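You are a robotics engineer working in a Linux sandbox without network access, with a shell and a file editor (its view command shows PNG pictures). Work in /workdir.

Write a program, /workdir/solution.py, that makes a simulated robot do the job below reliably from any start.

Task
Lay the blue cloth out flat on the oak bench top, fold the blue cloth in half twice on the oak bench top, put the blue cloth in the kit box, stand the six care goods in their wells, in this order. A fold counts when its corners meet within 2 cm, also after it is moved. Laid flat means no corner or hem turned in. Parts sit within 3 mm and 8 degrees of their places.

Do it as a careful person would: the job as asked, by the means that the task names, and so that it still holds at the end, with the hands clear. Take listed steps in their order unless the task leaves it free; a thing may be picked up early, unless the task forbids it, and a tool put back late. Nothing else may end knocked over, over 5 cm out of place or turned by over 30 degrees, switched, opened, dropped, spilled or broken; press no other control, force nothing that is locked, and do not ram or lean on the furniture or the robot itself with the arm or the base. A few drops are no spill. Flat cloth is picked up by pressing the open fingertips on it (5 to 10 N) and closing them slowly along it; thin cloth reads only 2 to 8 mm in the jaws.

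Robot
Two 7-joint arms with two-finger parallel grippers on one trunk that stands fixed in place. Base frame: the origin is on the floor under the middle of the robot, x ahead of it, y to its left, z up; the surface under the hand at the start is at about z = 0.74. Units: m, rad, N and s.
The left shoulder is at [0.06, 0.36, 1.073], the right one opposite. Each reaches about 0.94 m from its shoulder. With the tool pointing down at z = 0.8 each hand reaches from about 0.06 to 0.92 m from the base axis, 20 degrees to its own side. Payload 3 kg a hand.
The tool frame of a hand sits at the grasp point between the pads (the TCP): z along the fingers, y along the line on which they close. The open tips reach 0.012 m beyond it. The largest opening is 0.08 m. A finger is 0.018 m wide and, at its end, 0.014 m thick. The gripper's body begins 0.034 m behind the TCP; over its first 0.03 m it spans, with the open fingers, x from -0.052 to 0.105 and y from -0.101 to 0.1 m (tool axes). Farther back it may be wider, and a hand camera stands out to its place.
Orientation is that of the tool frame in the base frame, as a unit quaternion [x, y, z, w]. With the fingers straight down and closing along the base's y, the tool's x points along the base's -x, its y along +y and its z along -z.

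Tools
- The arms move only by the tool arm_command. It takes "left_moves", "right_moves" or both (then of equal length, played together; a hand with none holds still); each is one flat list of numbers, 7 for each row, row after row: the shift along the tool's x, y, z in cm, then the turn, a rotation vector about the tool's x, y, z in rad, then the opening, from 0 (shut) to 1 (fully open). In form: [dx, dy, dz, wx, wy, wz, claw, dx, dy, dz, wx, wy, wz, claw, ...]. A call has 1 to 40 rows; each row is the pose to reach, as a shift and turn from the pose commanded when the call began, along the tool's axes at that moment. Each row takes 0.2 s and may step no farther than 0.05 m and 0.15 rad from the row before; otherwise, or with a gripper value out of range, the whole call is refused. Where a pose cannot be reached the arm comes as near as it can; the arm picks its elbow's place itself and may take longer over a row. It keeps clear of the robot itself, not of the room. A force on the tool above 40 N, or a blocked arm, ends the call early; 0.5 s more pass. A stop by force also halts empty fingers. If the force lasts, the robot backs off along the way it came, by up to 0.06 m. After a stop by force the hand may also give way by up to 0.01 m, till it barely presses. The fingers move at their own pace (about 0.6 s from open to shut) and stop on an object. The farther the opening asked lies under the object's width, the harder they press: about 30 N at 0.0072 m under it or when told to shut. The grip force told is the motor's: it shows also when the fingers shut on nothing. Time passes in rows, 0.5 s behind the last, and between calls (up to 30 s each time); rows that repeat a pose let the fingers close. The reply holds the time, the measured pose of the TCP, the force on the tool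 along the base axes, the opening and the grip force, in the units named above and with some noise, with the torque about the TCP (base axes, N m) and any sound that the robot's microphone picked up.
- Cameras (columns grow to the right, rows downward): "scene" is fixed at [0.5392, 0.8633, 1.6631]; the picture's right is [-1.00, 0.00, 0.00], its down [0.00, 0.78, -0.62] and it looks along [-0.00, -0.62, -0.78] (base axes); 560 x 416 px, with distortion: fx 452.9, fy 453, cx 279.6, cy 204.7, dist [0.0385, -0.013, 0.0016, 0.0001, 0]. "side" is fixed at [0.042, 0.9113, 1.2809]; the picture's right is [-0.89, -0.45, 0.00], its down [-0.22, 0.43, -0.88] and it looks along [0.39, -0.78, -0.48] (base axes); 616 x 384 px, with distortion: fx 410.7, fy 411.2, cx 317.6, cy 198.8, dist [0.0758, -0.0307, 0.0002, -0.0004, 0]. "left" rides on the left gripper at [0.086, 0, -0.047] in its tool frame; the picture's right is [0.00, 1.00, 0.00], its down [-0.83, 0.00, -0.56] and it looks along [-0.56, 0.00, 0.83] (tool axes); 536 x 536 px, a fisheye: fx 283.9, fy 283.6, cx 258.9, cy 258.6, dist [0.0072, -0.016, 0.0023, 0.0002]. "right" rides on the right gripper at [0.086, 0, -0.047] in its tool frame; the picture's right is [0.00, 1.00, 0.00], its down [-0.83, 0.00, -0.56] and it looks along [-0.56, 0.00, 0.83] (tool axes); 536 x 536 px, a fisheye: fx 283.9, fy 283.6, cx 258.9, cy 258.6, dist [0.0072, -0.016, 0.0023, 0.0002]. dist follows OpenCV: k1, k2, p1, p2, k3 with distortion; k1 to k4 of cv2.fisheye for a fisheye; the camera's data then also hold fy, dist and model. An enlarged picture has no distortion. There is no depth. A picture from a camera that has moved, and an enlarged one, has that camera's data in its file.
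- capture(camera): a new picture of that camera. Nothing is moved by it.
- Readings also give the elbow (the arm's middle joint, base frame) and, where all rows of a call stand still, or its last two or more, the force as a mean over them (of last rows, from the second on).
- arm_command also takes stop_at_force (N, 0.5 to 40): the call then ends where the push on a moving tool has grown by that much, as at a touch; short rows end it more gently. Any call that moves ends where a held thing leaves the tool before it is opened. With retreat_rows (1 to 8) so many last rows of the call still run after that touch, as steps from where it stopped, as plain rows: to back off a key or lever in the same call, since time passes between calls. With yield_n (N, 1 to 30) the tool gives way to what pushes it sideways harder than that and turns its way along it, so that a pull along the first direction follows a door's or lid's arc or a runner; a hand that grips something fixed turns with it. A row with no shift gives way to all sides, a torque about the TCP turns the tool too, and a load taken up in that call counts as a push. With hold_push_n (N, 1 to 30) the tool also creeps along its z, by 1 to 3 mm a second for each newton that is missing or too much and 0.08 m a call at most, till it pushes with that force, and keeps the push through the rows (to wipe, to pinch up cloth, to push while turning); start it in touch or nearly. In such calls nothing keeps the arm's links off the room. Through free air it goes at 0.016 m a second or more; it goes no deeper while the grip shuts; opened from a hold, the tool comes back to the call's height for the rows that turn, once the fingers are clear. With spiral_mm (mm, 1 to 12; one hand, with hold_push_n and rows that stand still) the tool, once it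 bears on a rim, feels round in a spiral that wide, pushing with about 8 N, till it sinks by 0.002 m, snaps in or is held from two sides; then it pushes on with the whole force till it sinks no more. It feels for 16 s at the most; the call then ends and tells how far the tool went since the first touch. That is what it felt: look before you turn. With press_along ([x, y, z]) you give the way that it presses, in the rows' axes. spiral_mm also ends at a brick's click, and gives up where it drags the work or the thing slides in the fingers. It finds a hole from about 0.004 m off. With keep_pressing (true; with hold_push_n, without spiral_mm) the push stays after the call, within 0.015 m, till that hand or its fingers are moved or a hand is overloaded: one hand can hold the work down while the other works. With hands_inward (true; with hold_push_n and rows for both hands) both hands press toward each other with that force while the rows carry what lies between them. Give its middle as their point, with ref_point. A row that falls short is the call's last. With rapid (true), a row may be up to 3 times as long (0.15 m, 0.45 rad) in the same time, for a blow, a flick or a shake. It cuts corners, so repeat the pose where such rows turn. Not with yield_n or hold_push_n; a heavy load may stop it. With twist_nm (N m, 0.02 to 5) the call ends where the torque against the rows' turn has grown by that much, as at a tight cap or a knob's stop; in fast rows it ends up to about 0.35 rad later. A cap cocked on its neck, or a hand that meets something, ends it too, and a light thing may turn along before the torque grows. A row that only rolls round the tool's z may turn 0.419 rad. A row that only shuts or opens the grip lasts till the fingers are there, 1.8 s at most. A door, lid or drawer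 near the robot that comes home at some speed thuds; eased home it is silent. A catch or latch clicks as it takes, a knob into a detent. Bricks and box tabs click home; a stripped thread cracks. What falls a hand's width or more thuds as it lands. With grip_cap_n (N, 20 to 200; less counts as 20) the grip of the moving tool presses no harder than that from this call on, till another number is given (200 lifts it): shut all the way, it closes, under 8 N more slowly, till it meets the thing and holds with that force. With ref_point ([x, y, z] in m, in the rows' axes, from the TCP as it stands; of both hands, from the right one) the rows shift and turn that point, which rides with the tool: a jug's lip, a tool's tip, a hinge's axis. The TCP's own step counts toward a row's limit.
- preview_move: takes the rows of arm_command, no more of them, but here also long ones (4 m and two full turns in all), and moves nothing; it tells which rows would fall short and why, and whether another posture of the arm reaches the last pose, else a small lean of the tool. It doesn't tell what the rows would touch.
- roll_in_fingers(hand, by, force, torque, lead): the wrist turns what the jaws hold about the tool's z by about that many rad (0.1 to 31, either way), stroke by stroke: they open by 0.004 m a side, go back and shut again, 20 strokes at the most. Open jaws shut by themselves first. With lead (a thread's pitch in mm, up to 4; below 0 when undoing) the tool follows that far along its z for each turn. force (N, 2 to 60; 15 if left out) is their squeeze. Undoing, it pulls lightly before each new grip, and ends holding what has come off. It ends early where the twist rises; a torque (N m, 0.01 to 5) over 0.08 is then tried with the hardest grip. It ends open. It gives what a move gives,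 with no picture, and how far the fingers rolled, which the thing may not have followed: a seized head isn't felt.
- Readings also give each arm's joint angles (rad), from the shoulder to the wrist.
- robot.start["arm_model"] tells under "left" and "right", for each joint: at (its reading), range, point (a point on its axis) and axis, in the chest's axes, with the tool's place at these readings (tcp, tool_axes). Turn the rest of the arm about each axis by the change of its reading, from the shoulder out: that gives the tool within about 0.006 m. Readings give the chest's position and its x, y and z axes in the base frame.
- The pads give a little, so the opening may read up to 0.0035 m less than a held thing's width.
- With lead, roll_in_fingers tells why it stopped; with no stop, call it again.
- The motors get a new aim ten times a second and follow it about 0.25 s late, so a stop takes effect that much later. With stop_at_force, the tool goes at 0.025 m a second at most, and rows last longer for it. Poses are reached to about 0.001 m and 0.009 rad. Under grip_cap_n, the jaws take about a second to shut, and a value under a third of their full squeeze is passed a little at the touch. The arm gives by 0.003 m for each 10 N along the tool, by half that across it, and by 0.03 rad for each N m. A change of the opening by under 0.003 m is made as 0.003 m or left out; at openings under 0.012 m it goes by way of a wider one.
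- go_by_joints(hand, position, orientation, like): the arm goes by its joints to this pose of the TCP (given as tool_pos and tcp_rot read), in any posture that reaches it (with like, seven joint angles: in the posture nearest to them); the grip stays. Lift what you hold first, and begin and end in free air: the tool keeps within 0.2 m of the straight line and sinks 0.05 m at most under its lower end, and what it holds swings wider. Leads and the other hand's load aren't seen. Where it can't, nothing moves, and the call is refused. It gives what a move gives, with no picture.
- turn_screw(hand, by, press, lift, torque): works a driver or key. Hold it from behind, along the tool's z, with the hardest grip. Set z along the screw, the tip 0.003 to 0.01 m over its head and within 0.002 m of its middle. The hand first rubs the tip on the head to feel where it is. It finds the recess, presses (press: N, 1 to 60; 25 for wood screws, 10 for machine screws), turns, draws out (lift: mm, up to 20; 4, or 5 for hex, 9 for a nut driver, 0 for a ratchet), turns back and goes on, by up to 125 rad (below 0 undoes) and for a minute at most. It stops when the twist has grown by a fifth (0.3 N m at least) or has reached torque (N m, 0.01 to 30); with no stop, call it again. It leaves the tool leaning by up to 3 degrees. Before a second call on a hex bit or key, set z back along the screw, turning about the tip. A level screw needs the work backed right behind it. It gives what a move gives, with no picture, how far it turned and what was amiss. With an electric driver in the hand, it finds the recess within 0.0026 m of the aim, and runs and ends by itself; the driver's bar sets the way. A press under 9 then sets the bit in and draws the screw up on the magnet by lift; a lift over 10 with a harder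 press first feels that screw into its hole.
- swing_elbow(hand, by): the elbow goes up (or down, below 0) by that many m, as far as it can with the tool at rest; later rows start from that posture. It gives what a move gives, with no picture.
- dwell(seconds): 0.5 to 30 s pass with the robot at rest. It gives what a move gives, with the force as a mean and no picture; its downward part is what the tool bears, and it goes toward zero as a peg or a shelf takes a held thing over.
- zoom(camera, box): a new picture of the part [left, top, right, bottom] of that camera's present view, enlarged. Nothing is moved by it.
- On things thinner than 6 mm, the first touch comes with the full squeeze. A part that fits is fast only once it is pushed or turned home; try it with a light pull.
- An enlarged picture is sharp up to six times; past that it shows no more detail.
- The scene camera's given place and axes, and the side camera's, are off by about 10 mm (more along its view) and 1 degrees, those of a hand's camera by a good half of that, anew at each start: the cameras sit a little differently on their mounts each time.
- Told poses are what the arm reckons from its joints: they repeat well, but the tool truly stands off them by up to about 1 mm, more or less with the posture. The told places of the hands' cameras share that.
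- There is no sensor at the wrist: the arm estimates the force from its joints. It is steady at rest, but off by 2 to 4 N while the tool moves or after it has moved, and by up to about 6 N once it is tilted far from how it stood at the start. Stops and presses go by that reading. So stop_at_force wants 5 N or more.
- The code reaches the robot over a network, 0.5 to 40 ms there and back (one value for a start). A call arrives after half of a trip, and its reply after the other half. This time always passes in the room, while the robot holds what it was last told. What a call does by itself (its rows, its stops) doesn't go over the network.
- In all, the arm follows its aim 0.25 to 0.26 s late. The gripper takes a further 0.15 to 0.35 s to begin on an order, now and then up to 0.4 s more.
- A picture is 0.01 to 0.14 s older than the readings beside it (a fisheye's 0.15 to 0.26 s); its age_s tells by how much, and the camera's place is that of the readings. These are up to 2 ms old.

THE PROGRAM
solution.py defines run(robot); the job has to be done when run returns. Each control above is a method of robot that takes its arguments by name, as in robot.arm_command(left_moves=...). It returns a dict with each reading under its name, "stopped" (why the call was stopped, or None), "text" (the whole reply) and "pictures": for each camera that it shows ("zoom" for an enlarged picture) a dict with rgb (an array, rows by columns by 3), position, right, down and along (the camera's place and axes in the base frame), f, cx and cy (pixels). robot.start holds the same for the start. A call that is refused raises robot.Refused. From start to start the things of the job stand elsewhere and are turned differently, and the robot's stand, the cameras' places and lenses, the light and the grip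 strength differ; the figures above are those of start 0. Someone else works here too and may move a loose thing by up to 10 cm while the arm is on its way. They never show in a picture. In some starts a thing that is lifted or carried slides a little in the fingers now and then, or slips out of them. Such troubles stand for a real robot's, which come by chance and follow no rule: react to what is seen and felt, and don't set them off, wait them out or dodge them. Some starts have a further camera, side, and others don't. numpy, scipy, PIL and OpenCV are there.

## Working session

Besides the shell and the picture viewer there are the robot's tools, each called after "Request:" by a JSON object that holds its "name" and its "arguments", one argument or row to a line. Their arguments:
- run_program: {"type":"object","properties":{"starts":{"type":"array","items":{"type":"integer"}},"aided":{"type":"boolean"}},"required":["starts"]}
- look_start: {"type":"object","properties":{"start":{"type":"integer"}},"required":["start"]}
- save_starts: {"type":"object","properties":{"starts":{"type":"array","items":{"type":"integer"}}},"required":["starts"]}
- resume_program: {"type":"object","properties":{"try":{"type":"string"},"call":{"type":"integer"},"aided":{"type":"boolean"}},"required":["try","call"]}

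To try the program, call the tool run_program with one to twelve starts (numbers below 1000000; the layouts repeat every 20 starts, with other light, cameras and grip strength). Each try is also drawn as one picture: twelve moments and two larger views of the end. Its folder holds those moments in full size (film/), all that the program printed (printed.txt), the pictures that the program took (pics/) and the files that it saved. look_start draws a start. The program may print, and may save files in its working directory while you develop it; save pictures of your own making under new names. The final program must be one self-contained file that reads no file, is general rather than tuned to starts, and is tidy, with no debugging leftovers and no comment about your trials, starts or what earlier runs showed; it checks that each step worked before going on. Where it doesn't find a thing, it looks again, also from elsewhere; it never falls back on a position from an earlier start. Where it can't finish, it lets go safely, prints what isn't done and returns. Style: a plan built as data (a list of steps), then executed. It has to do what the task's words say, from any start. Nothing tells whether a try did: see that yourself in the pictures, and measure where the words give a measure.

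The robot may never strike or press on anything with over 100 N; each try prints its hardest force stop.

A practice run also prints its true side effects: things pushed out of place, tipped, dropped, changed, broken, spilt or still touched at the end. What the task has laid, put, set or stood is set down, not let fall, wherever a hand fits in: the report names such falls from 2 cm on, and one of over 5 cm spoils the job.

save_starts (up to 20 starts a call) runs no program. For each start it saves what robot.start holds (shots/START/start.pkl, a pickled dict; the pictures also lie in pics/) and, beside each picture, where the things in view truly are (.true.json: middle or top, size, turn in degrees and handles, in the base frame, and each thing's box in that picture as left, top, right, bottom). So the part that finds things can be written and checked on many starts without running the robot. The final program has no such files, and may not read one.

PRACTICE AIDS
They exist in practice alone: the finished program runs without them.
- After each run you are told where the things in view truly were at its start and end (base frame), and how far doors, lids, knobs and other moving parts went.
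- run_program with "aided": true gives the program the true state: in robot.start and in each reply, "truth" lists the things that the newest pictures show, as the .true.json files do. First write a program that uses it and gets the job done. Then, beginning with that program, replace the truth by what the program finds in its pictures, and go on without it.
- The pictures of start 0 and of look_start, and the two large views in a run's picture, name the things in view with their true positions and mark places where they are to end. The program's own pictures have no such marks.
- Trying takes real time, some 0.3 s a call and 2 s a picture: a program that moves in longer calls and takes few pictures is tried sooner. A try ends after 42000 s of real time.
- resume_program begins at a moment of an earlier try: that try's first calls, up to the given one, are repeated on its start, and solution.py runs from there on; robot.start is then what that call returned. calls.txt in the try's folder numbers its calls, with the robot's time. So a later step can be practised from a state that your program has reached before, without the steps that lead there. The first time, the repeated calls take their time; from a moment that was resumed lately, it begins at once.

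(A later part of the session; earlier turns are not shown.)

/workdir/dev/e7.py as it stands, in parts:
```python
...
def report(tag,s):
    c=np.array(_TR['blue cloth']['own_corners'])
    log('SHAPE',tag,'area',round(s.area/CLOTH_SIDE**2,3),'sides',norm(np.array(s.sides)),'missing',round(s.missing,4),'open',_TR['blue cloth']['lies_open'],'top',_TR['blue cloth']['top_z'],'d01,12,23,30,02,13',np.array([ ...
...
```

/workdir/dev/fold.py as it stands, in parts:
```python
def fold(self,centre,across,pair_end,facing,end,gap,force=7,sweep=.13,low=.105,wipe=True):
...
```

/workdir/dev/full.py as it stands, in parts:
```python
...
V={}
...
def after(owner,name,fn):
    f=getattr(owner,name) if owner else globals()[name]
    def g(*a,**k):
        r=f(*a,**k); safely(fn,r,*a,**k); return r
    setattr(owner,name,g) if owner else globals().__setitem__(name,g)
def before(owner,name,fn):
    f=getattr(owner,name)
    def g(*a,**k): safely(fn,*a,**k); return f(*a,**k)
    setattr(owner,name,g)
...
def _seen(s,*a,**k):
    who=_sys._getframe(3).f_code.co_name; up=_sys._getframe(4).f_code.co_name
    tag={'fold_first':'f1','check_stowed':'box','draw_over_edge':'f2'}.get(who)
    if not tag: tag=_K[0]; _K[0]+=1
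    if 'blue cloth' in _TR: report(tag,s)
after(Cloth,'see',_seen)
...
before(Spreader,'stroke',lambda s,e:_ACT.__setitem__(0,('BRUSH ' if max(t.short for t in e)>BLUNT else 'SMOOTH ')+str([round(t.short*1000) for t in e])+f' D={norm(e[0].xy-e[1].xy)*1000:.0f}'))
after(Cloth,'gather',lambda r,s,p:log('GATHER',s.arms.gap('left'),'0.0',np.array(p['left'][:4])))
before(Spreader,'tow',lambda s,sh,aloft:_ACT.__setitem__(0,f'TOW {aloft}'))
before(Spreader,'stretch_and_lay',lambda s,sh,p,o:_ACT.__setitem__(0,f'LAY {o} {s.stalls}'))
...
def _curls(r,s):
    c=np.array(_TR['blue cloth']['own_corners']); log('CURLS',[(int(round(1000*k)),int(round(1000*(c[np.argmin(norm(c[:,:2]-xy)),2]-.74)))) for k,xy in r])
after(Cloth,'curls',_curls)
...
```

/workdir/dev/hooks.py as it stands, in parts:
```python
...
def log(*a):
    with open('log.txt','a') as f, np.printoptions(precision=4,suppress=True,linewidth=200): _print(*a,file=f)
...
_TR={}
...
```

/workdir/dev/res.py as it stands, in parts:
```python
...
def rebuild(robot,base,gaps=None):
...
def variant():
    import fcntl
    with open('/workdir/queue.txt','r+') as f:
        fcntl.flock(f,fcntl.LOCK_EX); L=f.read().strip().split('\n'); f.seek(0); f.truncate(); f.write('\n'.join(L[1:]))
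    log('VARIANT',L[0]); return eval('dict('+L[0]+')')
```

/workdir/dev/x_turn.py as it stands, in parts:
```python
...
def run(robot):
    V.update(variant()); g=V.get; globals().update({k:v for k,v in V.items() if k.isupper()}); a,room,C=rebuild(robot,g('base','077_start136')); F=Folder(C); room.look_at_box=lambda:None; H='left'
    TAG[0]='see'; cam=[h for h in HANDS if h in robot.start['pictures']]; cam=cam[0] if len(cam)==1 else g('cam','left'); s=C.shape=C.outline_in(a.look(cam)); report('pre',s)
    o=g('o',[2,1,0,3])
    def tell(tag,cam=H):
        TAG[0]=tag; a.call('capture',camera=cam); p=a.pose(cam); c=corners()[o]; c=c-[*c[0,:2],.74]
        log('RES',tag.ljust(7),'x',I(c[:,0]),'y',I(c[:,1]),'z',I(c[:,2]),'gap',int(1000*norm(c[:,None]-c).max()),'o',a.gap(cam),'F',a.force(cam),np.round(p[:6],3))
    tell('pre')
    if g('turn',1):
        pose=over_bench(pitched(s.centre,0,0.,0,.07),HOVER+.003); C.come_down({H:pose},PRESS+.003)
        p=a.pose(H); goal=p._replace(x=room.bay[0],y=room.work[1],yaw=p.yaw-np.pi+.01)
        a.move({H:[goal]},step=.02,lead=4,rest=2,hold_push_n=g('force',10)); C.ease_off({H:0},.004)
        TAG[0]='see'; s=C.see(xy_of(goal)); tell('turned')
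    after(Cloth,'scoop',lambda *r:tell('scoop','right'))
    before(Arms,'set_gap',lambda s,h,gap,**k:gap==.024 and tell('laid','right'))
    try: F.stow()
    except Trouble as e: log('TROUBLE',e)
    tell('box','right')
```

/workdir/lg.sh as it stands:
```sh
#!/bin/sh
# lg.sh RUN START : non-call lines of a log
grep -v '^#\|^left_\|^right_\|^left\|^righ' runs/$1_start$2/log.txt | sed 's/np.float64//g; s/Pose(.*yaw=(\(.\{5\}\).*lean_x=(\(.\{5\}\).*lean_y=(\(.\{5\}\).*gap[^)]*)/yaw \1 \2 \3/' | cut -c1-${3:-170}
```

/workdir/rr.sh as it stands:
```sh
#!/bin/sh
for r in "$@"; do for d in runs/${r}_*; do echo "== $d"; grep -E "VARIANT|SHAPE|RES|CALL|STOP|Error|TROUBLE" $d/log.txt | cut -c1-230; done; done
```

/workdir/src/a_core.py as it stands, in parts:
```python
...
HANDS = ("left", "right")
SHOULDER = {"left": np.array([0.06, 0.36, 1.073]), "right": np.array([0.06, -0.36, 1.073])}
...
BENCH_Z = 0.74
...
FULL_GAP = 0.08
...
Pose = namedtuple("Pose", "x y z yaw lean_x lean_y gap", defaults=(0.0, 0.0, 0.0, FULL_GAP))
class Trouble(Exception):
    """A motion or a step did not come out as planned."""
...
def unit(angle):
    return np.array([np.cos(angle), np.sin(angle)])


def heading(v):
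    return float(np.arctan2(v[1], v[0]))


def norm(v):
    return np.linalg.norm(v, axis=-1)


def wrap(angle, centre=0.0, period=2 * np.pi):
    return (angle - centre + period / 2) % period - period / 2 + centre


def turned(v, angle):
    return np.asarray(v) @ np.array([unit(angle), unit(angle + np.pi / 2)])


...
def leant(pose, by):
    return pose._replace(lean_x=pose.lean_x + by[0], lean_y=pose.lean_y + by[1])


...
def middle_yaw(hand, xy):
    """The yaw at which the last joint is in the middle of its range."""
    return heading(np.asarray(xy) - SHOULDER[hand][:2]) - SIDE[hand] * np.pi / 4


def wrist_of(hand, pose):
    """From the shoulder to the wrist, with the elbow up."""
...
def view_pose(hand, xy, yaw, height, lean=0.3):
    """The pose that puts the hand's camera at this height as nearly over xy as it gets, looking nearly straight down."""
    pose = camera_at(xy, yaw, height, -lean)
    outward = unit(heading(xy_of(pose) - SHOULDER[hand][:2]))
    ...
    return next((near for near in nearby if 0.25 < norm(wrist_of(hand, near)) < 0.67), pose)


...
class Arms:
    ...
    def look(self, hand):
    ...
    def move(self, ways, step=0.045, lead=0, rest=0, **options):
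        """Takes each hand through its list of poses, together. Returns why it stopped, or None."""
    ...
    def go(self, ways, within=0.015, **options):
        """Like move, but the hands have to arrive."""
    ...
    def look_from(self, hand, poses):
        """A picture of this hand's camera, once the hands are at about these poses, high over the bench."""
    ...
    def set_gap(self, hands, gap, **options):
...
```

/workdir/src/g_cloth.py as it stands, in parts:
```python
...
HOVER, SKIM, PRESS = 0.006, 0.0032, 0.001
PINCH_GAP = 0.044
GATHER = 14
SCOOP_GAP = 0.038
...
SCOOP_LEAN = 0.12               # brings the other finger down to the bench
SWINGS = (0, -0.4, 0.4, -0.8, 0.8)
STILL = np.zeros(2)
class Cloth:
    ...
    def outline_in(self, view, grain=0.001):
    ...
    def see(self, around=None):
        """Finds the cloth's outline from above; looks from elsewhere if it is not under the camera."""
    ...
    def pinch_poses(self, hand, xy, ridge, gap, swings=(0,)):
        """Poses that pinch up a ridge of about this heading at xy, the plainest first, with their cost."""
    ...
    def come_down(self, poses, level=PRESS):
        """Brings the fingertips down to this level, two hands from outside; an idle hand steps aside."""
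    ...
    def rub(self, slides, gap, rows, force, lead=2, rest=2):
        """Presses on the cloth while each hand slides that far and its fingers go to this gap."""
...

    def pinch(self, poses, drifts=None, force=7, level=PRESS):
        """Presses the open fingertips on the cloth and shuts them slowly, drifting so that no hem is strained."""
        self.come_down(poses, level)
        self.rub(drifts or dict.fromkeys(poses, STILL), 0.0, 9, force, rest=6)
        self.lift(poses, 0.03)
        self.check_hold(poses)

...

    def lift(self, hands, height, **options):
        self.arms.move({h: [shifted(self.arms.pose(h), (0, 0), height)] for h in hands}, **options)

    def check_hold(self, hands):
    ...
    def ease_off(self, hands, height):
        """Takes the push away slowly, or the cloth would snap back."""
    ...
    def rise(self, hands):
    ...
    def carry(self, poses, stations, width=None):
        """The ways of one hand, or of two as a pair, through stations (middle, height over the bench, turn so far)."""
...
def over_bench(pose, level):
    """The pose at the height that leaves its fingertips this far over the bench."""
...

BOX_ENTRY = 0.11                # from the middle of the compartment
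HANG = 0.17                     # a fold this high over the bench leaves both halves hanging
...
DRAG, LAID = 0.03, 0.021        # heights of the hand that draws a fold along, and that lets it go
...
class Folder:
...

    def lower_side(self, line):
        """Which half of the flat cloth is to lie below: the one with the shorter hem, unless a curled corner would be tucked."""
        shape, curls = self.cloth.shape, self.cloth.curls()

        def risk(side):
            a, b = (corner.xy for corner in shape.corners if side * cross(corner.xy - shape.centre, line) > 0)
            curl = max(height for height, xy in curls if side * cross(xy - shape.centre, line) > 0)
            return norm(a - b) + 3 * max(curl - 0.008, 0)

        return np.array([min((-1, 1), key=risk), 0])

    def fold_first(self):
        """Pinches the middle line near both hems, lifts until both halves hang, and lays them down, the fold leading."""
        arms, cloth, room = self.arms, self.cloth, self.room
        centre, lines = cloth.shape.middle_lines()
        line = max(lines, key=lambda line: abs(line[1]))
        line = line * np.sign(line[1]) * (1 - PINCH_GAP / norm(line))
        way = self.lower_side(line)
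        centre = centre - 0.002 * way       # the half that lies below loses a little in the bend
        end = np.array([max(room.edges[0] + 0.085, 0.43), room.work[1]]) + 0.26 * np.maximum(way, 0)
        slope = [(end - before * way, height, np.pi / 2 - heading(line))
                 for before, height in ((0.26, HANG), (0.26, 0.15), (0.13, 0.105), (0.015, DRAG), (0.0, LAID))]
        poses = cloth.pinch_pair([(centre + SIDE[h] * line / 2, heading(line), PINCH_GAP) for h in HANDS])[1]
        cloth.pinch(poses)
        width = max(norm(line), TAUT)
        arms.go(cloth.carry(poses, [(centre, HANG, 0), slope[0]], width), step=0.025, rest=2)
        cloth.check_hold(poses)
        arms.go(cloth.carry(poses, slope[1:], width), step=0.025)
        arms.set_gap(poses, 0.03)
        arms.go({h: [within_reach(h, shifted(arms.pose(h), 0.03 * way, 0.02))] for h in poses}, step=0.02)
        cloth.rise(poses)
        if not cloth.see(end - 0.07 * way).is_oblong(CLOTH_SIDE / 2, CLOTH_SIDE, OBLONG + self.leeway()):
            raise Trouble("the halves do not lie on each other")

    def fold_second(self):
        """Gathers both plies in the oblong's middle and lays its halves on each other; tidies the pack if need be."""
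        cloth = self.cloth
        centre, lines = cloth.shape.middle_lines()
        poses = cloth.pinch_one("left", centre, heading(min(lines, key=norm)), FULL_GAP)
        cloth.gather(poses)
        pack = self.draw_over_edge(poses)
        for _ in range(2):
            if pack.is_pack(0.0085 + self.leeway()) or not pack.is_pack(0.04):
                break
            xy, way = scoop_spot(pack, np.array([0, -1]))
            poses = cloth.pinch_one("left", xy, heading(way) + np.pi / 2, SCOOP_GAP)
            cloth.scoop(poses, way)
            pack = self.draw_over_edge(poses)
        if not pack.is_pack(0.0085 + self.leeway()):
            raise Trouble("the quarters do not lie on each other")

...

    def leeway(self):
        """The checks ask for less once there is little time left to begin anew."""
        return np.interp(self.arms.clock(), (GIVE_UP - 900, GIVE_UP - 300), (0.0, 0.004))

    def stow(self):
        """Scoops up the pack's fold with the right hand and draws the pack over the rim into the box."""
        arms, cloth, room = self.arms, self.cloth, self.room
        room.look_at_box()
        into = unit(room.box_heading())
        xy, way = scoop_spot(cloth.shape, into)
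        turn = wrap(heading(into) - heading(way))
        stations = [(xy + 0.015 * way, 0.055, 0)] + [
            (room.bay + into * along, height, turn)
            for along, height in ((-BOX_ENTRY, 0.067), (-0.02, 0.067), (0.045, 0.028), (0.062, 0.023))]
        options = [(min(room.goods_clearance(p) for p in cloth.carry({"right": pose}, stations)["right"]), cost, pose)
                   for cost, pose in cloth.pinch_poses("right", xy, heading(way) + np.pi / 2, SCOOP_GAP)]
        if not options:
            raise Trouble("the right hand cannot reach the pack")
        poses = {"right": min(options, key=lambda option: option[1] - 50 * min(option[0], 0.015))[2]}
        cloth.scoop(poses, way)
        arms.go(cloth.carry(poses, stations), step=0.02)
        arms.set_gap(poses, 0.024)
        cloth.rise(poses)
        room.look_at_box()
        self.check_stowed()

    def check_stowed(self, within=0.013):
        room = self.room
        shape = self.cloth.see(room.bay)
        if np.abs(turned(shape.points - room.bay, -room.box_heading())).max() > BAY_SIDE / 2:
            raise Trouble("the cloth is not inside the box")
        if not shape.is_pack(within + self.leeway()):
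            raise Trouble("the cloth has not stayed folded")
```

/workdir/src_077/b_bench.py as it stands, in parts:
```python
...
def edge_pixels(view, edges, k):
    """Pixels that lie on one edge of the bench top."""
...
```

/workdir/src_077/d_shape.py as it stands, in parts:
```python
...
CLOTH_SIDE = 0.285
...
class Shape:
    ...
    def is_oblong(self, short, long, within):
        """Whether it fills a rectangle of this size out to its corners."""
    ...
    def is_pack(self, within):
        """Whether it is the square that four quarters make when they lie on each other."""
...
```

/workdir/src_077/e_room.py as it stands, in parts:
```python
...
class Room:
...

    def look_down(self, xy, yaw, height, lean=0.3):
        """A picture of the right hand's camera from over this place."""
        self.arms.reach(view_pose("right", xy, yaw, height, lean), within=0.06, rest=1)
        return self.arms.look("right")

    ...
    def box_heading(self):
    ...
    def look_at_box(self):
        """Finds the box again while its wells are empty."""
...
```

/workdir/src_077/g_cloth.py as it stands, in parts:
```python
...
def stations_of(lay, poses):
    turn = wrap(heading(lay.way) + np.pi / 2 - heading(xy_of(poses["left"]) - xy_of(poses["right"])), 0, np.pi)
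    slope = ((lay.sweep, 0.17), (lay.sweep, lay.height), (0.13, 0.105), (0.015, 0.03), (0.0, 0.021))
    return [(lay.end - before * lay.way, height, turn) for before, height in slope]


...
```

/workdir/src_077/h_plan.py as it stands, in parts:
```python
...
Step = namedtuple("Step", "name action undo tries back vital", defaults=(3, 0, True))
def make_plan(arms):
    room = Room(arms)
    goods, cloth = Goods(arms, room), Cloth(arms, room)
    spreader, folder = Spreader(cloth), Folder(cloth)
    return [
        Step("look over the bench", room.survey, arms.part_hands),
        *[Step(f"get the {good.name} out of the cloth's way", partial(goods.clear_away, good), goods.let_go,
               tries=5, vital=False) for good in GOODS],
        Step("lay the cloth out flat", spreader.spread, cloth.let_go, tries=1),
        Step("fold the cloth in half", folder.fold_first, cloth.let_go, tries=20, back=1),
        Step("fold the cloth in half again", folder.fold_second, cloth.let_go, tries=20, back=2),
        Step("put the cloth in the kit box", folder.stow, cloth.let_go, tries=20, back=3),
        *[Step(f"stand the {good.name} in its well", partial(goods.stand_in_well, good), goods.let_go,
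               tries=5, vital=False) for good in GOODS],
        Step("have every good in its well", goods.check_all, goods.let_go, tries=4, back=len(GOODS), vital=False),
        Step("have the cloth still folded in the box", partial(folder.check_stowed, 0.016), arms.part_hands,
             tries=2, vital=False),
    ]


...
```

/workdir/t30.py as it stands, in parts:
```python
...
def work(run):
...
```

View /workdir/v/s.png

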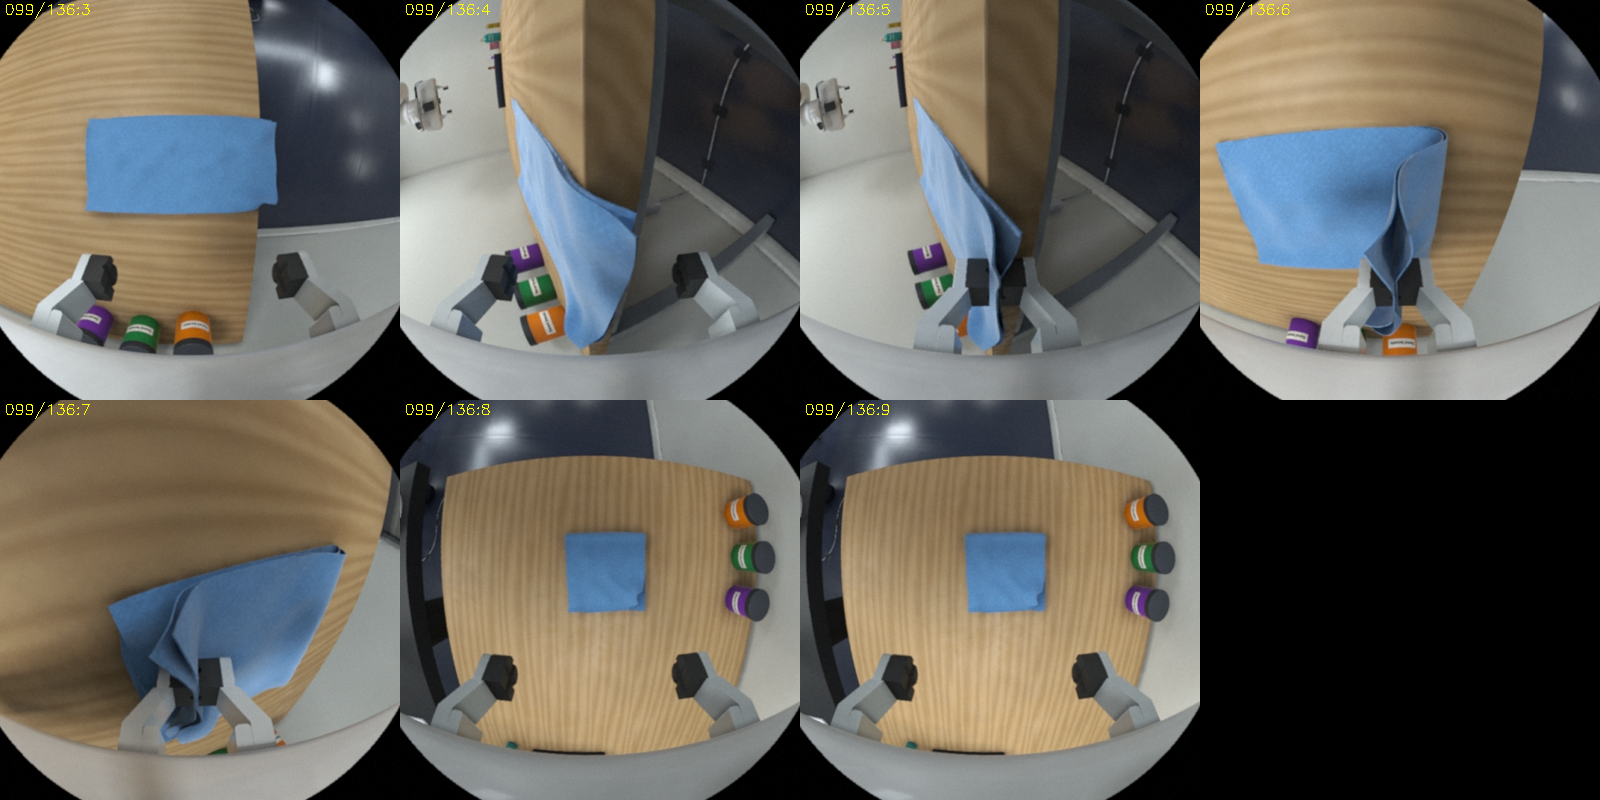

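```bash
cd /workdir; cp -r src src_100; cat > /tmp/ed.py <<'E'
import re
p='src/g_cloth.py'; s=open(p).read()
def sub(a,b):
    global s
    assert s.count(a)==1,(s.count(a),a); s=s.replace(a,b)
def cut(a,b,new=''):
    global s
    i=s.index(a); j=s.index(b,i); s=s[:i]+new+s[j:]
cut('GATHER = 14','SWINGS =','DRAG_GAP = 0.07\n')
cut('    def pinch(self, poses','    def lift(self','''    def pinch(self, poses, drifts=None):
        """Presses the open fingertips on the cloth and shuts them slowly, drifting so that no hem is strained."""
        self.come_down(poses)
        self.rub(drifts or dict.fromkeys(poses, STILL), 0.0, 9, 7, rest=6)
        self.lift(poses, 0.03)
        self.check_hold(poses)

    def drag(self, hand, xy, yaw, places, turn):
        """Presses with open fingers, so firmly that all plies come along, and slides them through these places."""
        self.come_down({hand: over_bench(Pose(*xy, 0, yaw, gap=DRAG_GAP), HOVER)}, PRESS + 0.002)
        pressing = self.arms.pose(hand)
        way = [pressing._replace(x=x, y=y, yaw=pressing.yaw + turn) for x, y in places]
        self.arms.go({hand: way}, step=0.02, lead=4, rest=2, hold_push_n=10)
        self.ease_off([hand], 0.004)

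''')
cut('BOX_ENTRY = 0.11','    def lower_side','''HALF = CLOTH_SIDE / 2
HANG = 0.17                     # a fold this high over the bench leaves both halves hanging
TAUT = 0.241                    # between the hands that hold the first fold
OBLONG, PACK = 0.012, 0.0085    # how far the outline may be off after one fold, and after two
JUT = 0.028                     # of the oblong's end over the bench's edge
BY_FACES = 0.016                # from that edge to the hand that takes the end by its faces
SHORT_OF = 0.005                # the bend in front of the fingers makes up for this much
# the end's way onto the other end: share of the distance, height, and lean of the fingers towards the fold
ARC = ((0.04, 0.03, -0.75), (0.25, 0.075, -0.3), (0.5, 0.09, 0.0), (0.8, 0.07, 0.3), (0.97, 0.04, 0.42), (1.0, 0.022, 0.42))


class Folder:
    """Folds the flat cloth twice and draws it into the box."""

    def __init__(self, cloth):
        self.cloth, self.arms, self.room = cloth, cloth.arms, cloth.room
        self.closed = None          # the way that the first fold faces; later, the corner where both folds meet
        self.length = None          # of the oblong's open side

''')
sub("(0.015, DRAG), (0.0, LAID))","(0.015, 0.03), (0.0, 0.021))")
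cut('        if not cloth.see(end - 0.07 * way)','    def leeway','''        self.closed = way
        if not cloth.see(end - 0.07 * way).is_oblong(HALF, CLOTH_SIDE, OBLONG + self.leeway()):
            raise Trouble("the halves do not lie on each other")
        self.length = norm(np.subtract(*self.open_corners()))

    def open_corners(self):
        """The ends of the oblong's open side, the right one first."""
        corners = sorted((corner.xy for corner in self.cloth.shape.corners), key=lambda xy: xy @ self.closed)
        return sorted(corners[:2], key=lambda xy: xy[1])

    def open_side(self):
        """The right end of the oblong's open side, the direction of that side, and the one from it to the fold."""
        foot, head = self.open_corners()
        along = unit(heading(head - foot))
        return foot, along, turned(along, -self.closed[0] * np.pi / 2)

    def lane(self):
        """The x nearest to the oblong's at which it can go to the bench's left edge and be taken there."""
        room = self.room
        others = room.bystanders[room.bystanders[:, 1] > room.work[1] - 0.15, 0]

        def cost(x):
            outside = Pose(x - 0.035 * self.closed[0], room.edges[3] + BY_FACES + 0.03, BENCH_Z, lean_y=-1.15)
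            return (abs(x - self.cloth.shape.centre[0]) + 20 * max(norm(wrist_of("left", outside)) - 0.68, 0)
                    + 20 * (0.17 - np.abs(others - x).min(initial=0.17)))

        return min(np.arange(max(room.edges[0] + 0.09, 0.42), 0.75, 0.01), key=cost)

    def slide_over_edge(self):
        """Slides the oblong until its left end juts out over the bench's edge."""
        arms, cloth, room = self.arms, self.cloth, self.room
        lane = self.lane()
        for _ in range(3):
            foot, along, across = self.open_side()
            xy = foot + (self.length - 0.045) * along + HALF / 2 * across
            goal = np.array([lane, room.edges[3] + JUT - 0.045])
            yaw = wrap(heading(along), middle_yaw("left", xy), np.pi)
            cloth.drag("left", xy, yaw, [(lane, (xy[1] + 2 * goal[1]) / 3), goal], np.pi / 2 - heading(along))
            view = arms.look_from("left", {"left": view_pose("left", goal - [0, 0.08], 0.0, 0.3, 0.45)})
            room.measure_left_edge(view)
            cloth.shape = cloth.outline_in(view)
            if not cloth.shape or len(cloth.shape.vertices) < 4:
                raise Trouble("the oblong is not at the bench's edge")
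            foot, along, _ = self.open_side()
            if abs(foot[1] + self.length - room.edges[3] - JUT) < 0.007 and abs(along[0]) < 0.1:
                return
        raise Trouble("the oblong's end does not jut out as it should")

    def fold_second(self):
        """Takes both plies of the jutting end by their faces and carries them over onto the other end."""
        arms, cloth, room = self.arms, self.cloth, self.room
        foot, along, across = self.open_side()
        foot = foot + 0.038 * across
        held = (room.edges[3] + BY_FACES - foot[1]) / along[1]
        landed = self.length - held + SHORT_OF

        def pose(distance, height, lean, gap):
            return Pose(*(foot + distance * along), BENCH_Z + height, heading(along) - np.pi / 2, *(lean * along), gap)

        arms.go({"left": [pose(held + 0.03, 0.16, -0.5, FULL_GAP), pose(held + 0.035, 0.02, -1.15, FULL_GAP),
                          pose(held + 0.03, 0.002, -1.15, FULL_GAP), pose(held, 0.002, -1.15, FULL_GAP)]}, rest=1)
        arms.move({"left": [pose(held, 0.002, -1.15, gap) for gap in np.linspace(0.07, 0, 6)]}, rest=4)
        arms.go({"left": [pose(held + (landed - held) * share, height, lean, 0.0) for share, height, lean in ARC]}, step=0.022)
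        cloth.check_hold(["left"])
        arms.set_gap(["left"], 0.03, rest=2)
        arms.go({"left": [pose(landed - 0.03, 0.026, 0.42, 0.03), pose(landed - 0.05, 0.054, 0.42, 0.03)]}, step=0.015)
        cloth.rise(["left"])
        self.closed = across + along
        self.check_pack(foot + HALF / 2 * along, PACK)

    def check_pack(self, around, within):
        if not self.cloth.see(around).is_pack(within + self.leeway()):
            raise Trouble("the quarters do not lie on each other")

''')
cut('    def stow(self)','    def check_stowed','''    def closed_corner(self):
        """The direction of the pack's diagonal that ends where both folds meet."""
        shape = self.cloth.shape
        return max((unit(heading(corner - shape.centre)) for corner in shape.frame), key=lambda way: way @ self.closed)

    def bring_to_box(self):
        """Slides the pack to the box's far left corner, turning it so that its closed corner faces that one."""
        room, centre = self.room, self.cloth.shape.centre
        room.look_at_box()
        goal = room.bay + turned((-0.27, 0.16), room.box_heading())
        goal = goal - [max(norm(goal - SHOULDER["left"][:2]) - 0.76, 0) * 1.25, 0]
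        self.closed, before = unit(room.box_heading() - np.pi / 4), self.closed_corner()
        turn = wrap(heading(self.closed) - heading(before), -0.5)
        self.cloth.drag("left", centre, middle_yaw("left", (centre + goal) / 2) - turn / 2, [goal], turn)
        self.check_pack(goal, PACK + 0.002)

    def stow(self):
        """Pinches the pack's closed corner and draws the pack along the compartment's diagonal, over the rim into it."""
        arms, cloth, room = self.arms, self.cloth, self.room
        way, into = self.closed_corner(), unit(room.box_heading() - np.pi / 4)
        xy = cloth.shape.centre + way * (((cloth.shape.points - cloth.shape.centre) @ way).max() - 0.017)
        stations = [(room.bay + along * into, height, wrap(heading(into) - heading(way)))
                    for along, height in ((-0.15, 0.067), (-0.03, 0.067), (0.062, 0.034), (0.081, 0.028))]

        def path(pose):
            """The hand's body is tipped at the end, to pass over the goods that stand beside the box."""
            over_rim, inside, *laying = cloth.carry({"right": pose}, stations)["right"]
            return [over_rim, inside] + [leant(p, turned(0.2 * into, -np.pi / 2)) for p in laying]

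        options = [(cost - 50 * min(0.015, *map(room.goods_clearance, path(pose))), pose)
                   for cost, pose in cloth.pinch_poses("right", xy, heading(way), 0.06)]
        if not options:
            raise Trouble("the right hand cannot reach the pack")
        pose = min(options)[1]
        cloth.pinch({"right": pose})
        arms.go({"right": path(pose)}, step=0.02)
        arms.set_gap(["right"], 0.024)
        cloth.rise(["right"])
        room.look_at_box()
        self.check_stowed()

''')
open(p,'w').write(s)

p='src/e_room.py'; s=open(p).read()
sub('''    def look_down(self''','''    def measure_left_edge(self, view):
        """Measures the bench's left edge anew, close to the camera that took this picture."""
        places = view.places(edge_pixels(view, self.edges * [-1, 1, -1, 1], 3), BENCH_Z)
        near = places[np.abs(places[:, 0] - view.origin[0]) < 0.2]
        if len(near) < 10:
            raise Trouble("the bench's left edge is not in view")
        self.edges[3] = np.median(near[:, 1])

    def look_down(self''')
open(p,'w').write(s)

p='src/h_plan.py'; s=open(p).read()
cut('        Step("fold the cloth in half again"','        *[Step(f"stand the','''        Step("slide the cloth's end over the bench's edge", folder.slide_over_edge, cloth.let_go, tries=20, back=2),
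        Step("fold the cloth in half again", folder.fold_second, cloth.let_go, tries=20, back=3),
        Step("slide the folded cloth to the kit box", folder.bring_to_box, cloth.let_go, tries=20, back=4),
        Step("put the cloth in the kit box", folder.stow, cloth.let_go, tries=20, back=5),
''')
open(p,'w').write(s)

p='dev/full.py'; s=open(p).read()
sub("tag={'fold_first':'f1','check_stowed':'box','draw_over_edge':'f2'}.get(who)","tag={'fold_first':'f1','check_stowed':'box','check_pack':{'fold_second':'f2'}.get(up,'f3')}.get(who)")
cut("after(Cloth,'gather'","before(Spreader,'tow'","after(Room,'measure_left_edge',lambda r,s,v:log('RES edge',s.edges[3],np.round(_TR['blue cloth']['own_corners'],3).tolist()))\n")
open(p,'w').write(s)
E
python3 /tmp/ed.py; cat > dev/x.py <<'E'
def run(robot):
    V.update(variant()); g=V.get; globals().update({k:v for k,v in V.items() if k.isupper()}); a,room,C=rebuild(robot,g('base','077_start136')); F=Folder(C); room.look_at_box=lambda:None
    TAG[0]='see'; cam=[h for h in HANDS if h in robot.start['pictures']]; cam=cam[0] if len(cam)==1 else g('cam','left'); s=C.shape=C.outline_in(a.look(cam)); report('pre',s)
    F.closed=np.array([np.sign(s.centre[0]-np.mean(_TR['blue cloth']['own_corners'],0)[0]),0]); F.length=norm(np.subtract(*F.open_corners())); log('RES closed',F.closed,F.length,F.lane())
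    for n in('slide_over_edge','fold_second','bring_to_box','stow'):
        try: log('CALL',n,_N[0]); getattr(F,n)()
        except Trouble as e:
            log('TROUBLE',e)
            if 'lie on' not in str(e): break
E
./build.sh res full x; printf "base='077_start136'\nbase='098_start145'\n" > queue.txt
```

```text
attr? room min
attr? goods get
unused start_id
unused thing
```

Request:
{"name": "resume_program", "arguments": {
  "try": "089_start136",
  "call": 82,
  "aided": true
}}

```text
start 136: the program ran to its end; ended at 254 s after 33 calls; force stops 0; side effects: none; picture: runs/109_start136/film.png
truly, at the start (base frame, m): blue cloth middle [0.58, 0.122, 0.759], its own corners [[0.49, 0.161, 0.746], [0.555, 0.113, 0.741], [0.558, 0.06, 0.741], [0.643, 0.226, 0.742]], 28% lying open; oak bench top top [0.64, -0.19, 0.74], turned -90.0 degrees; kit box top [0.55, -0.368, 0.744], turned -90.0 degrees; teal wash bottle middle [0.397, -0.269, 0.775], turned -92.0 degrees; yellow wax stick middle [0.33, -0.369, 0.768], turned 71.0 degrees; pink polish jar middle [0.39, -0.493, 0.761], turned 126.0 degrees; red dusting brush middle [0.488, -0.602, 0.768], turned -29.0 degrees; green silk reel middle [0.382, -0.63, 0.763], turned -2.0 degrees; purple pearl vial middle [0.423, -0.76, 0.765], turned -21.0 degrees; navy kit box middle [0.55, -0.42, 0.753], turned -90.0 degrees
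truly, at the end (base frame, m): blue cloth middle [0.562, -0.365, 0.747], its own corners [[0.623, -0.29, 0.748], [0.623, -0.289, 0.747], [0.621, -0.292, 0.745], [0.626, -0.299, 0.751]], 26% lying open; oak bench top top [0.64, -0.19, 0.74], turned -90.0 degrees; kit box top [0.55, -0.368, 0.744], turned -90.0 degrees; teal wash bottle middle [0.397, -0.269, 0.775], turned -92.0 degrees; yellow wax stick middle [0.33, -0.369, 0.768], turned 71.0 degrees; pink polish jar middle [0.39, -0.493, 0.761], turned 126.0 degrees; red dusting brush middle [0.488, -0.602, 0.768], turned -29.0 degrees; green silk reel middle [0.382, -0.63, 0.763], turned -2.0 degrees; purple pearl vial middle [0.423, -0.76, 0.765], turned -21.0 degrees; navy kit box middle [0.55, -0.42, 0.753], turned -90.0 degrees; orange seed bead jar middle [0.92, 0.31, 0.782], turned -99.0 degrees
```

```bash
cd /workdir; ./rr.sh 109; ./lg.sh 098 145 | tail -60 | cut -c1-200
```

```text
== runs/109_start136
VARIANT base='077_start136'
SHAPE pre area 0.495 frame [144 291] miss 15 | open 0.5 top 0.761 [285  12 283   7 288 280] [[4, 144], [-8, -140], [4, -144], [1, 140]]
RES closed [1. 0.] 0.28364439515794543 0.6400000000000001
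CALL slide_over_edge 1
RES edge 0.4091005138789072 [[0.567, 0.437, 0.736], [0.57, 0.151, 0.745], [0.583, 0.149, 0.745], [0.565, 0.43, 0.732]]
CALL fold_second 8
SHAPE f2 area 0.26 frame [145 151] miss 6 | open 0.26 top 0.762 [ 5  9 17  9 13 13] [[-4, -3], [1, -3], [9, 1], [-7, 6]]
TROUBLE the quarters do not lie on each other
CALL bring_to_box 16
SHAPE f3 area 0.26 frame [146 150] miss 6 | open 0.27 top 0.761 [ 5  8 18 10 13 12] [[4, 3], [-1, 3], [-9, 0], [7, -6]]
CALL stow 24
SHAPE box area 0.255 frame [146 148] miss 6 | open 0.26 top 0.762 [ 1  4 10  9  4 11] [[0, 3], [0, 4], [-2, 1], [3, -7]]
TEXT left hand out of reach, approached as far as the arm can: row 1 (row 1: joint 6, 7 at its end (1 is at the shoulder); short by 0.021 m and 0.0 rad)
TEXT right hand out of reach, approached as far as the arm can: row 1 (row 1: the arm is stretched; short by 0.009 m and 0.0 rad)
TEXT left hand out of reach, approached as far as the arm can: row 3 (row 3: joint 1, 6, 7 at its end (1 is at the shoulder); short by 0.034 m and 0.07 rad)
TROUBLE while spreading the cloth: the right hand fell short
TEXT left hand out of reach, approached as far as the arm can: row 1 (row 1: joint 1, 6, 7 at its end (1 is at the shoulder); short by 0.018 m and 0.0 rad)
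TEXT left hand out of reach, approached as far as the arm can: row 1 (row 1: joint 6, 7 at its end (1 is at the shoulder); short by 0.02 m and 0.0 rad)
TEXT right hand out of reach, approached as far as the arm can: row 1 (row 1: the arm is stretched; short by 0.01 m and 0.0 rad)
TEXT left hand out of reach, approached as far as the arm can: row 3 (row 3: joint 1, 6, 7 at its end (1 is at the shoulder); short by 0.034 m and 0.07 rad)
TROUBLE while spreading the cloth: the right hand fell short
TEXT left hand out of reach, approached as far as the arm can: row 1 (row 1: joint 1, 6, 7 at its end (1 is at the shoulder); short by 0.018 m and 0.0 rad)
TEXT left hand out of reach, approached as far as the arm can: row 1 (row 1: joint 6, 7 at its end (1 is at the shoulder); short by 0.02 m and 0.0 rad)
TEXT left hand out of reach, approached as far as the arm can: row 3 (row 3: joint 1, 6, 7 at its end (1 is at the shoulder); short by 0.033 m and 0.07 rad)
TROUBLE while spreading the cloth: the right hand fell short
TEXT left hand out of reach, approached as far as the arm can: row 1 (row 1: joint 1, 6, 7 at its end (1 is at the shoulder); short by 0.018 m and 0.0 rad)
TEXT left hand out of reach, approached as far as the arm can: row 1 (row 1: joint 6, 7 at its end (1 is at the shoulder); short by 0.021 m and 0.0 rad)
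TEXT right hand out of reach, approached as far as the arm can: row 1 (row 1: the arm is stretched; short by 0.006 m and 0.0 rad)
TEXT left hand out of reach, approached as far as the arm can: row 3 (row 3: joint 1, 6, 7 at its end (1 is at the shoulder); short by 0.034 m and 0.07 rad)
TROUBLE while spreading the cloth: the right hand fell short
TEXT left hand out of reach, approached as far as the arm can: row 1 (row 1: joint 1, 6, 7 at its end (1 is at the shoulder); short by 0.018 m and 0.0 rad)
TEXT left hand out of reach, approached as far as the arm can: row 1 (row 1: joint 6, 7 at its end (1 is at the shoulder); short by 0.021 m and 0.0 rad)
TEXT left hand out of reach, approached as far as the arm can: row 3 (row 3: joint 1, 6, 7 at its end (1 is at the shoulder); short by 0.034 m and 0.07 rad)
TROUBLE while spreading the cloth: the right hand fell short
TEXT left hand out of reach, approached as far as the arm can: row 1 (row 1: joint 1, 6, 7 at its end (1 is at the shoulder); short by 0.018 m and 0.0 rad)
TEXT left hand out of reach, approached as far as the arm can: row 1 (row 1: joint 6, 7 at its end (1 is at the shoulder); short by 0.021 m and 0.0 rad)
TEXT right hand out of reach, approached as far as the arm can: row 1 (row 1: the arm is stretched; short by 0.01 m and 0.0 rad)
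TEXT left hand out of reach, approached as far as the arm can: row 3 (row 3: joint 1, 6, 7 at its end (1 is at the shoulder); short by 0.034 m and 0.07 rad)
TROUBLE while spreading the cloth: the right hand fell short
TEXT left hand out of reach, approached as far as the arm can: row 1 (row 1: joint 1, 6, 7 at its end (1 is at the shoulder); short by 0.018 m and 0.0 rad)
TEXT left hand out of reach, approached as far as the arm can: row 1 (row 1: joint 6, 7 at its end (1 is at the shoulder); short by 0.021 m and 0.0 rad)
TEXT right hand out of reach, approached as far as the arm can: row 1 (row 1: the arm is stretched; short by 0.011 m and 0.0 rad)
TEXT left hand out of reach, approached as far as the arm can: row 3 (row 3: joint 1, 6, 7 at its end (1 is at the shoulder); short by 0.034 m and 0.07 rad)
TROUBLE while spreading the cloth: the right hand fell short
TEXT left hand out of reach, approached as far as the arm can: row 1 (row 1: joint 1, 6, 7 at its end (1 is at the shoulder); short by 0.018 m and 0.0 rad)
TEXT left hand out of reach, approached as far as the arm can: row 1 (row 1: joint 6, 7 at its end (1 is at the shoulder); short by 0.021 m and 0.0 rad)
TEXT left hand out of reach, approached as far as the arm can: row 3 (row 3: joint 1, 6, 7 at its end (1 is at the shoulder); short by 0.034 m and 0.07 rad)
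TROUBLE while spreading the cloth: the right hand fell short
TEXT left hand out of reach, approached as far as the arm can: row 1 (row 1: joint 1, 6, 7 at its end (1 is at the shoulder); short by 0.018 m and 0.0 rad)
TEXT left hand out of reach, approached as far as the arm can: row 1 (row 1: joint 6, 7 at its end (1 is at the shoulder); short by 0.021 m and 0.0 rad)
TEXT right hand out of reach, approached as far as the arm can: row 1 (row 1: the arm is stretched; short by 0.01 m and 0.0 rad)
TEXT left hand out of reach, approached as far as the arm can: row 3 (row 3: joint 1, 6, 7 at its end (1 is at the shoulder); short by 0.034 m and 0.07 rad)
TROUBLE while spreading the cloth: the right hand fell short
TEXT left hand out of reach, approached as far as the arm can: row 1 (row 1: joint 1, 6, 7 at its end (1 is at the shoulder); short by 0.018 m and 0.0 rad)
TEXT left hand out of reach, approached as far as the arm can: row 1 (row 1: joint 6, 7 at its end (1 is at the shoulder); short by 0.021 m and 0.0 rad)
TEXT right hand out of reach, approached as far as the arm can: row 1 (row 1: the arm is stretched; short by 0.01 m and 0.0 rad)
TEXT left hand out of reach, approached as far as the arm can: row 3 (row 3: joint 1, 6, 7 at its end (1 is at the shoulder); short by 0.034 m and 0.07 rad)
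TROUBLE while spreading the cloth: the right hand fell short
TEXT left hand out of reach, approached as far as the arm can: row 1 (row 1: joint 1, 6, 7 at its end (1 is at the shoulder); short by 0.019 m and 0.0 rad)
TEXT left hand out of reach, approached as far as the arm can: row 1 (row 1: joint 6, 7 at its end (1 is at the shoulder); short by 0.02 m and 0.0 rad)
TEXT left hand out of reach, approached as far as the arm can: row 3 (row 3: joint 1, 6, 7 at its end (1 is at the shoulder); short by 0.033 m and 0.07 rad)
TROUBLE while spreading the cloth: the right hand fell short
TEXT left hand out of reach, approached as far as the arm can: row 1 (row 1: joint 1, 6, 7 at its end (1 is at the shoulder); short by 0.018 m and 0.0 rad)
TEXT left hand out of reach, approached as far as the arm can: row 1 (row 1: joint 6, 7 at its end (1 is at the shoulder); short by 0.02 m and 0.0 rad)
TEXT right hand out of reach, approached as far as the arm can: row 1 (row 1: the arm is stretched; short by 0.005 m and 0.0 rad)
FAILED could not lay the cloth out flat: the cloth does not lie flat
TEXT left hand out of reach, approached as far as the arm can: row 1 (row 1: joint 6, 7 at its end (1 is at the shoulder); short by 0.022 m and 0.0 rad)
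TEXT right hand out of reach, approached as far as the arm can: row 1 (row 1: the arm is stretched; short by 0.024 m and 0.0 rad)
TEXT left hand out of reach, approached as far as the arm can: row 1 (row 1: joint 6, 7 at its end (1 is at the shoulder); short by 0.024 m and 0.0 rad)
TEXT right hand out of reach, approached as far as the arm can: row 1 (row 1: the arm is stretched; short by 0.024 m and 0.0 rad)
UNDONE ['lay the cloth out flat', 'fold the cloth in half', 'fold the cloth in half again', 'put the cloth in the kit box', 'stand the pink polish jar in its well', 'stan
TEXT left hand out of reach, approached as far as the arm can: row 4 (row 4: joint 6, 7 at its end (1 is at the shoulder); short by 0.017 m and 0.122 rad)
```

```bash
cd /workdir; n=$(grep -n "TROUBLE" runs/098_start145/log.txt | head -8 | cut -c1-150); echo "$n"; f=$(grep -n "fell short" runs/098_start145/log.txt | head -1 | cut -d: -f1); sed -n "$((f-14)),$((f+22))p" runs/098_start145/log.txt | cut -c1-400; grep edges runs/098_start145/log.txt
```

```text
224:TROUBLE while spreading the cloth: the cloth is not in the fingers
265:TROUBLE while spreading the cloth: the cloth is not in the fingers
289:TROUBLE while spreading the cloth: the cloth is not in the fingers
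441:TROUBLE while spreading the cloth: the cloth is not in the fingers
526:TROUBLE while spreading the cloth: stopped on the way: stopped in row 10 (right hand): the arm was blocked (forearm on something outside); the com
532:TROUBLE while spreading the cloth: stopped on the way: stopped in row 3 (right hand): the arm was blocked; the commanded pose is now the measured 
782:TROUBLE while spreading the cloth: the left hand fell short
791:TROUBLE while spreading the cloth: the right hand fell short
BRUSH [11, -1] D=343 [array([ 0.546 ,  0.3215,  0.758 , -2.2338]), array([0.4028, 0.1381, 0.758 , 0.9078])]
#607  n=15  real=3038 clk=1345.0 L=[0.546, 0.3217, 0.7697, -2.2349, 0.0, 0.0] F=[0.7, -1.5, 1.8] o=0.0 g=19.7 e=0.3361 q3=-0.042 R=[0.4018, 0.1376, 0.7703, 0.9094, -0.0027, -0.0036] F=[0.0, 1.6, 0.2] o=0.0 g=17.8 e=-0.1831 q3=0.319
#608  n=5  real=3041 clk=1346.5 L=[0.5464, 0.3215, 0.7551, -2.2349, 0.0, 0.0] F=[-0.8, -1.7, 2.3] o=0.0 g=19.9 e=0.3348 q3=-0.035 R=[0.4031, 0.1382, 0.7554, 0.9094, -0.0027, -0.0036] F=[-0.7, 1.2, 2.6] o=0.0 g=17.7 e=-0.1781 q3=0.305
#609  n=9  real=3048 clk=1348.8 L=[0.5868, 0.374, 0.7552, -2.2349, 0.0, 0.0] F=[1.2, -2.8, 1.9] o=0.0 g=19.7 e=0.3602 q3=-0.03 R=[0.3617, 0.0851, 0.7547, 0.9085, 0.0027, 0.0036] F=[-0.3, 1.5, 0.4] o=0.0 g=17.7 e=-0.196 q3=0.286
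#610  n=5  real=3050 clk=1350.3 L=[0.5994, 0.3906, 0.8557, -2.2349, 0.0, 0.0] F=[0.2, -1.3, 1.9] o=0.0 g=19.9 e=0.3661 q3=-0.038 R=[0.3494, 0.0691, 0.8541, 0.9067, 0.0009, 0.0027] F=[0.2, 2.2, 1.4] o=0.0 g=17.8 e=-0.2469 q3=0.443
#611  n=13  real=3052 clk=1353.6 L=[0.5499, 0.0916, 1.0393, -1.565, -0.0042, 0.4536] F=[0.5, -3.5, 3.0] o=0.0794 g=0.1 e=0.2809 q3=0.154 R=[0.5791, -0.2708, 0.9602, 1.5736, 0.0042, 0.0014] F=[-1.1, 1.5, 0.4] o=0.0799 g=0.0 e=-0.3461 q3=0.185
#612 snap70 left see_lay-cloth-flat ([[0.381, 0.05, 0.785], [0.378, 0.293, 0.751], [0.552, 0.308, 0.741], [0.541, 0.03, 0.754]], 0.76, 0.785)
SHAPE 48 area 0.756 frame [227 286] miss 30 tips [11, 15, 9, -1] | open 0.76 top 0.785 [245 174 278 164 312 309] [[-82, -120], [-85, 123], [89, 138], [78, -140]]
BRUSH [11, 9] D=364 [array([ 0.3555,  0.2632,  0.758 , -0.8839]), array([0.5164, 0.0669, 0.758 , 2.2577])]
#613  n=13  real=3057 clk=1357.5 L=[0.3569, 0.2635, 0.7699, -0.8844, 0.0, 0.0] F=[-0.7, -0.7, 1.8] o=0.0 g=17.6 e=0.3069 q3=0.021 R=[0.5174, 0.0677, 0.7705, 2.2528, -0.0036, 0.0017] F=[-0.2, 0.8, 0.3] o=0.0 g=19.3 e=-0.2222 q3=0.314
#614  n=5  real=3060 clk=1359.1 L=[0.3559, 0.2632, 0.7555, -0.887, -0.0009, -0.0018] F=[-0.8, -1.0, 3.0] o=0.0 g=18.1 e=0.303 q3=0.052 R=[0.5167, 0.0665, 0.755, 2.259, -0.0028, 0.0035] F=[-0.7, 1.3, 0.9] o=0.0 g=19.8 e=-0.219 q3=0.302
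#615  n=9  real=3065 clk=1361.4 L=[0.3129, 0.3146, 0.7549, -0.887, -0.0009, -0.0018] F=[-1.0, -0.8, 3.7] o=0.0 g=17.6 e=0.341 q3=0.419 R=[0.5579, 0.0161, 0.7557, 2.259, -0.0008, -0.0063] F=[-1.6, 2.2, 0.3] o=0.0 g=19.3 e=-0.243 q3=0.295
#616  n=5  real=3069 clk=1364.3 L=[0.3121, 0.315, 0.8128, -0.8849, -0.2458, 0.0477] F=[-0.5, -0.5, 0.8] o=0.0 g=17.6 e=0.361 q3=0.422 R=[0.5584, 0.0145, 0.8259, 2.259, 0.0001, -0.0045] F=[0.2, 0.8, 0.0] o=0.0 g=19.5 e=-0.259 q3=0.354
TEXT left hand out of reach, approached as far as the arm can: row 3 (row 3: joint 5, 6 at its end (1 is at the shoulder); short by 0.011 m and 0.052 rad)
TROUBLE while spreading the cloth: the left hand fell short
#617  n=2  real=3070 clk=1365.0 L=[0.3074, 0.3242, 0.8194, -0.8868, -0.2357, 0.0409] F=[3.3, -1.5, -0.1] o=0.0 g=17.4 e=0.367 q3=0.438
TEXT left hand out of reach, approached as far as the arm can: row 1 (row 1: joint 5, 6 at its end (1 is at the shoulder); short by 0.013 m and 0.0 rad)
#618  n=2  real=3070 clk=1365.9 R=[0.5701, -0.0202, 0.8556, 2.259, 0.0019, -0.0053] F=[-1.0, 1.0, -0.6] o=0.0 g=20.0 e=-0.2799 q3=0.375
#619  n=2  real=3071 clk=1366.6 L=[0.3038, 0.3332, 0.8258, -0.8849, -0.2359, 0.0408] F=[0.0, -2.3, 2.8] o=0.0 g=17.4 e=0.3711 q3=0.447
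TEXT left hand out of reach, approached as far as the arm can: row 1 (row 1: joint 5, 6 at its end (1 is at the shoulder); short by 0.013 m and 0.0 rad)
#620  n=2  real=3072 clk=1367.5 R=[0.5832, -0.0558, 0.886, 2.259, 0.0019, -0.0053] F=[-1.5, 0.9, -0.5] o=0.0 g=20.4 e=-0.2979 q3=0.393
#621  n=13  real=3072 clk=1368.3 L=[0.3029, 0.3329, 0.8281, -0.8841, -0.2286, 0.0417] F=[1.7, -0.3, 0.9] o=0.0 g=17.8 e=0.3699 q3=0.45 R=[0.5834, -0.0557, 0.8923, 2.259, 0.0019, -0.0053] F=[-1.5, -0.4, -0.7] o=0.0 g=19.7 e=-0.2992 q3=0.396
TEXT left hand out of reach, approached as far as the arm can: row 1 (row 1: joint 5, 6 at its end (1 is at the shoulder); short by 0.035 m and 0.0 rad)
TROUBLE while spreading the cloth: the right hand fell short
#622  n=2  real=3073 clk=1369.5 L=[0.2991, 0.3425, 0.8335, -0.8841, -0.2206, 0.0401] F=[3.2, -1.8, 0.6] o=0.0799 g=0.0 e=0.3742 q3=0.459
TEXT left hand out of reach, approached as far as the arm can: row 1 (row 1: joint 5, 6, 7 at its end (1 is at the shoulder); short by 0.013 m and 0.0 rad)
#623  n=2  real=3074 clk=1370.9 R=[0.5945, -0.0916, 0.9227, 2.259, 0.0054, -0.0026] F=[-1.7, 1.4, -1.5] o=0.0799 g=0.0 e=-0.3141 q3=0.407
#624  n=2  real=3074 clk=1371.6 L=[0.2956, 0.3511, 0.8395, -0.8859, -0.2178, 0.0412] F=[0.0, -2.2, 1.9] o=0.0799 g=0.0 e=0.3779 q3=0.476
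TEXT left hand out of reach, approached as far as the arm can: row 1 (row 1: joint 5, 6, 7 at its end (1 is at the shoulder); short by 0.013 m and 0.0 rad)
#625  n=2  real=3075 clk=1372.5 R=[0.607, -0.1283, 0.953, 2.259, 0.0054, -0.0026] F=[-0.3, 3.0, -0.7] o=0.0799 g=0.0 e=-0.325 q3=0.407
#626  n=13  real=3075 clk=1373.2 L=[0.2948, 0.3513, 0.8408, -0.8832, -0.2106, 0.042] F=[0.3, -0.7, 1.4] o=0.0799 g=0.0 e=0.378 q3=0.485 R=[0.6067, -0.1281, 0.953, 2.259, 0.0054, -0.0026] F=[-0.2, 2.3, -0.6] o=0.0799 g=0.0 e=-0.325 q3=0.407
TEXT left hand out of reach, approached as far as the arm can: row 1 (row 1: joint 5, 6, 7 at its end (1 is at the shoulder); short by 0.029 m and 0.0 rad)
TROUBLE while spreading the cloth: the right hand fell short
#627  n=2  real=3076 clk=1374.0 L=[0.2927, 0.3562, 0.8435, -0.8832, -0.2106, 0.042] F=[0.0, -1.7, 1.8] o=0.0799 g=0.1 e=0.3809 q3=0.51
TEXT left hand out of reach, approached as far as the arm can: row 1 (row 1: joint 5, 6, 7 at its end (1 is at the shoulder); short by 0.019 m and 0.0 rad)
#628  n=2  real=3077 clk=1374.9 R=[0.6174, -0.1648, 0.9831, 2.259, 0.0054, -0.0026] F=[-0.5, 2.9, -0.5] o=0.0799 g=0.0 e=-0.3341 q3=0.396
#629  n=2  real=3077 clk=1375.6 L=[0.2918, 0.3571, 0.8451, -0.885, -0.2008, 0.0441] F=[2.0, -1.6, -0.2] o=0.0799 g=0.1 e=0.3801 q3=0.522
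edges [ 0.291   0.9886 -0.5411  0.6544] bay [ 0.556  -0.1189] work [0.55   0.1696]
```

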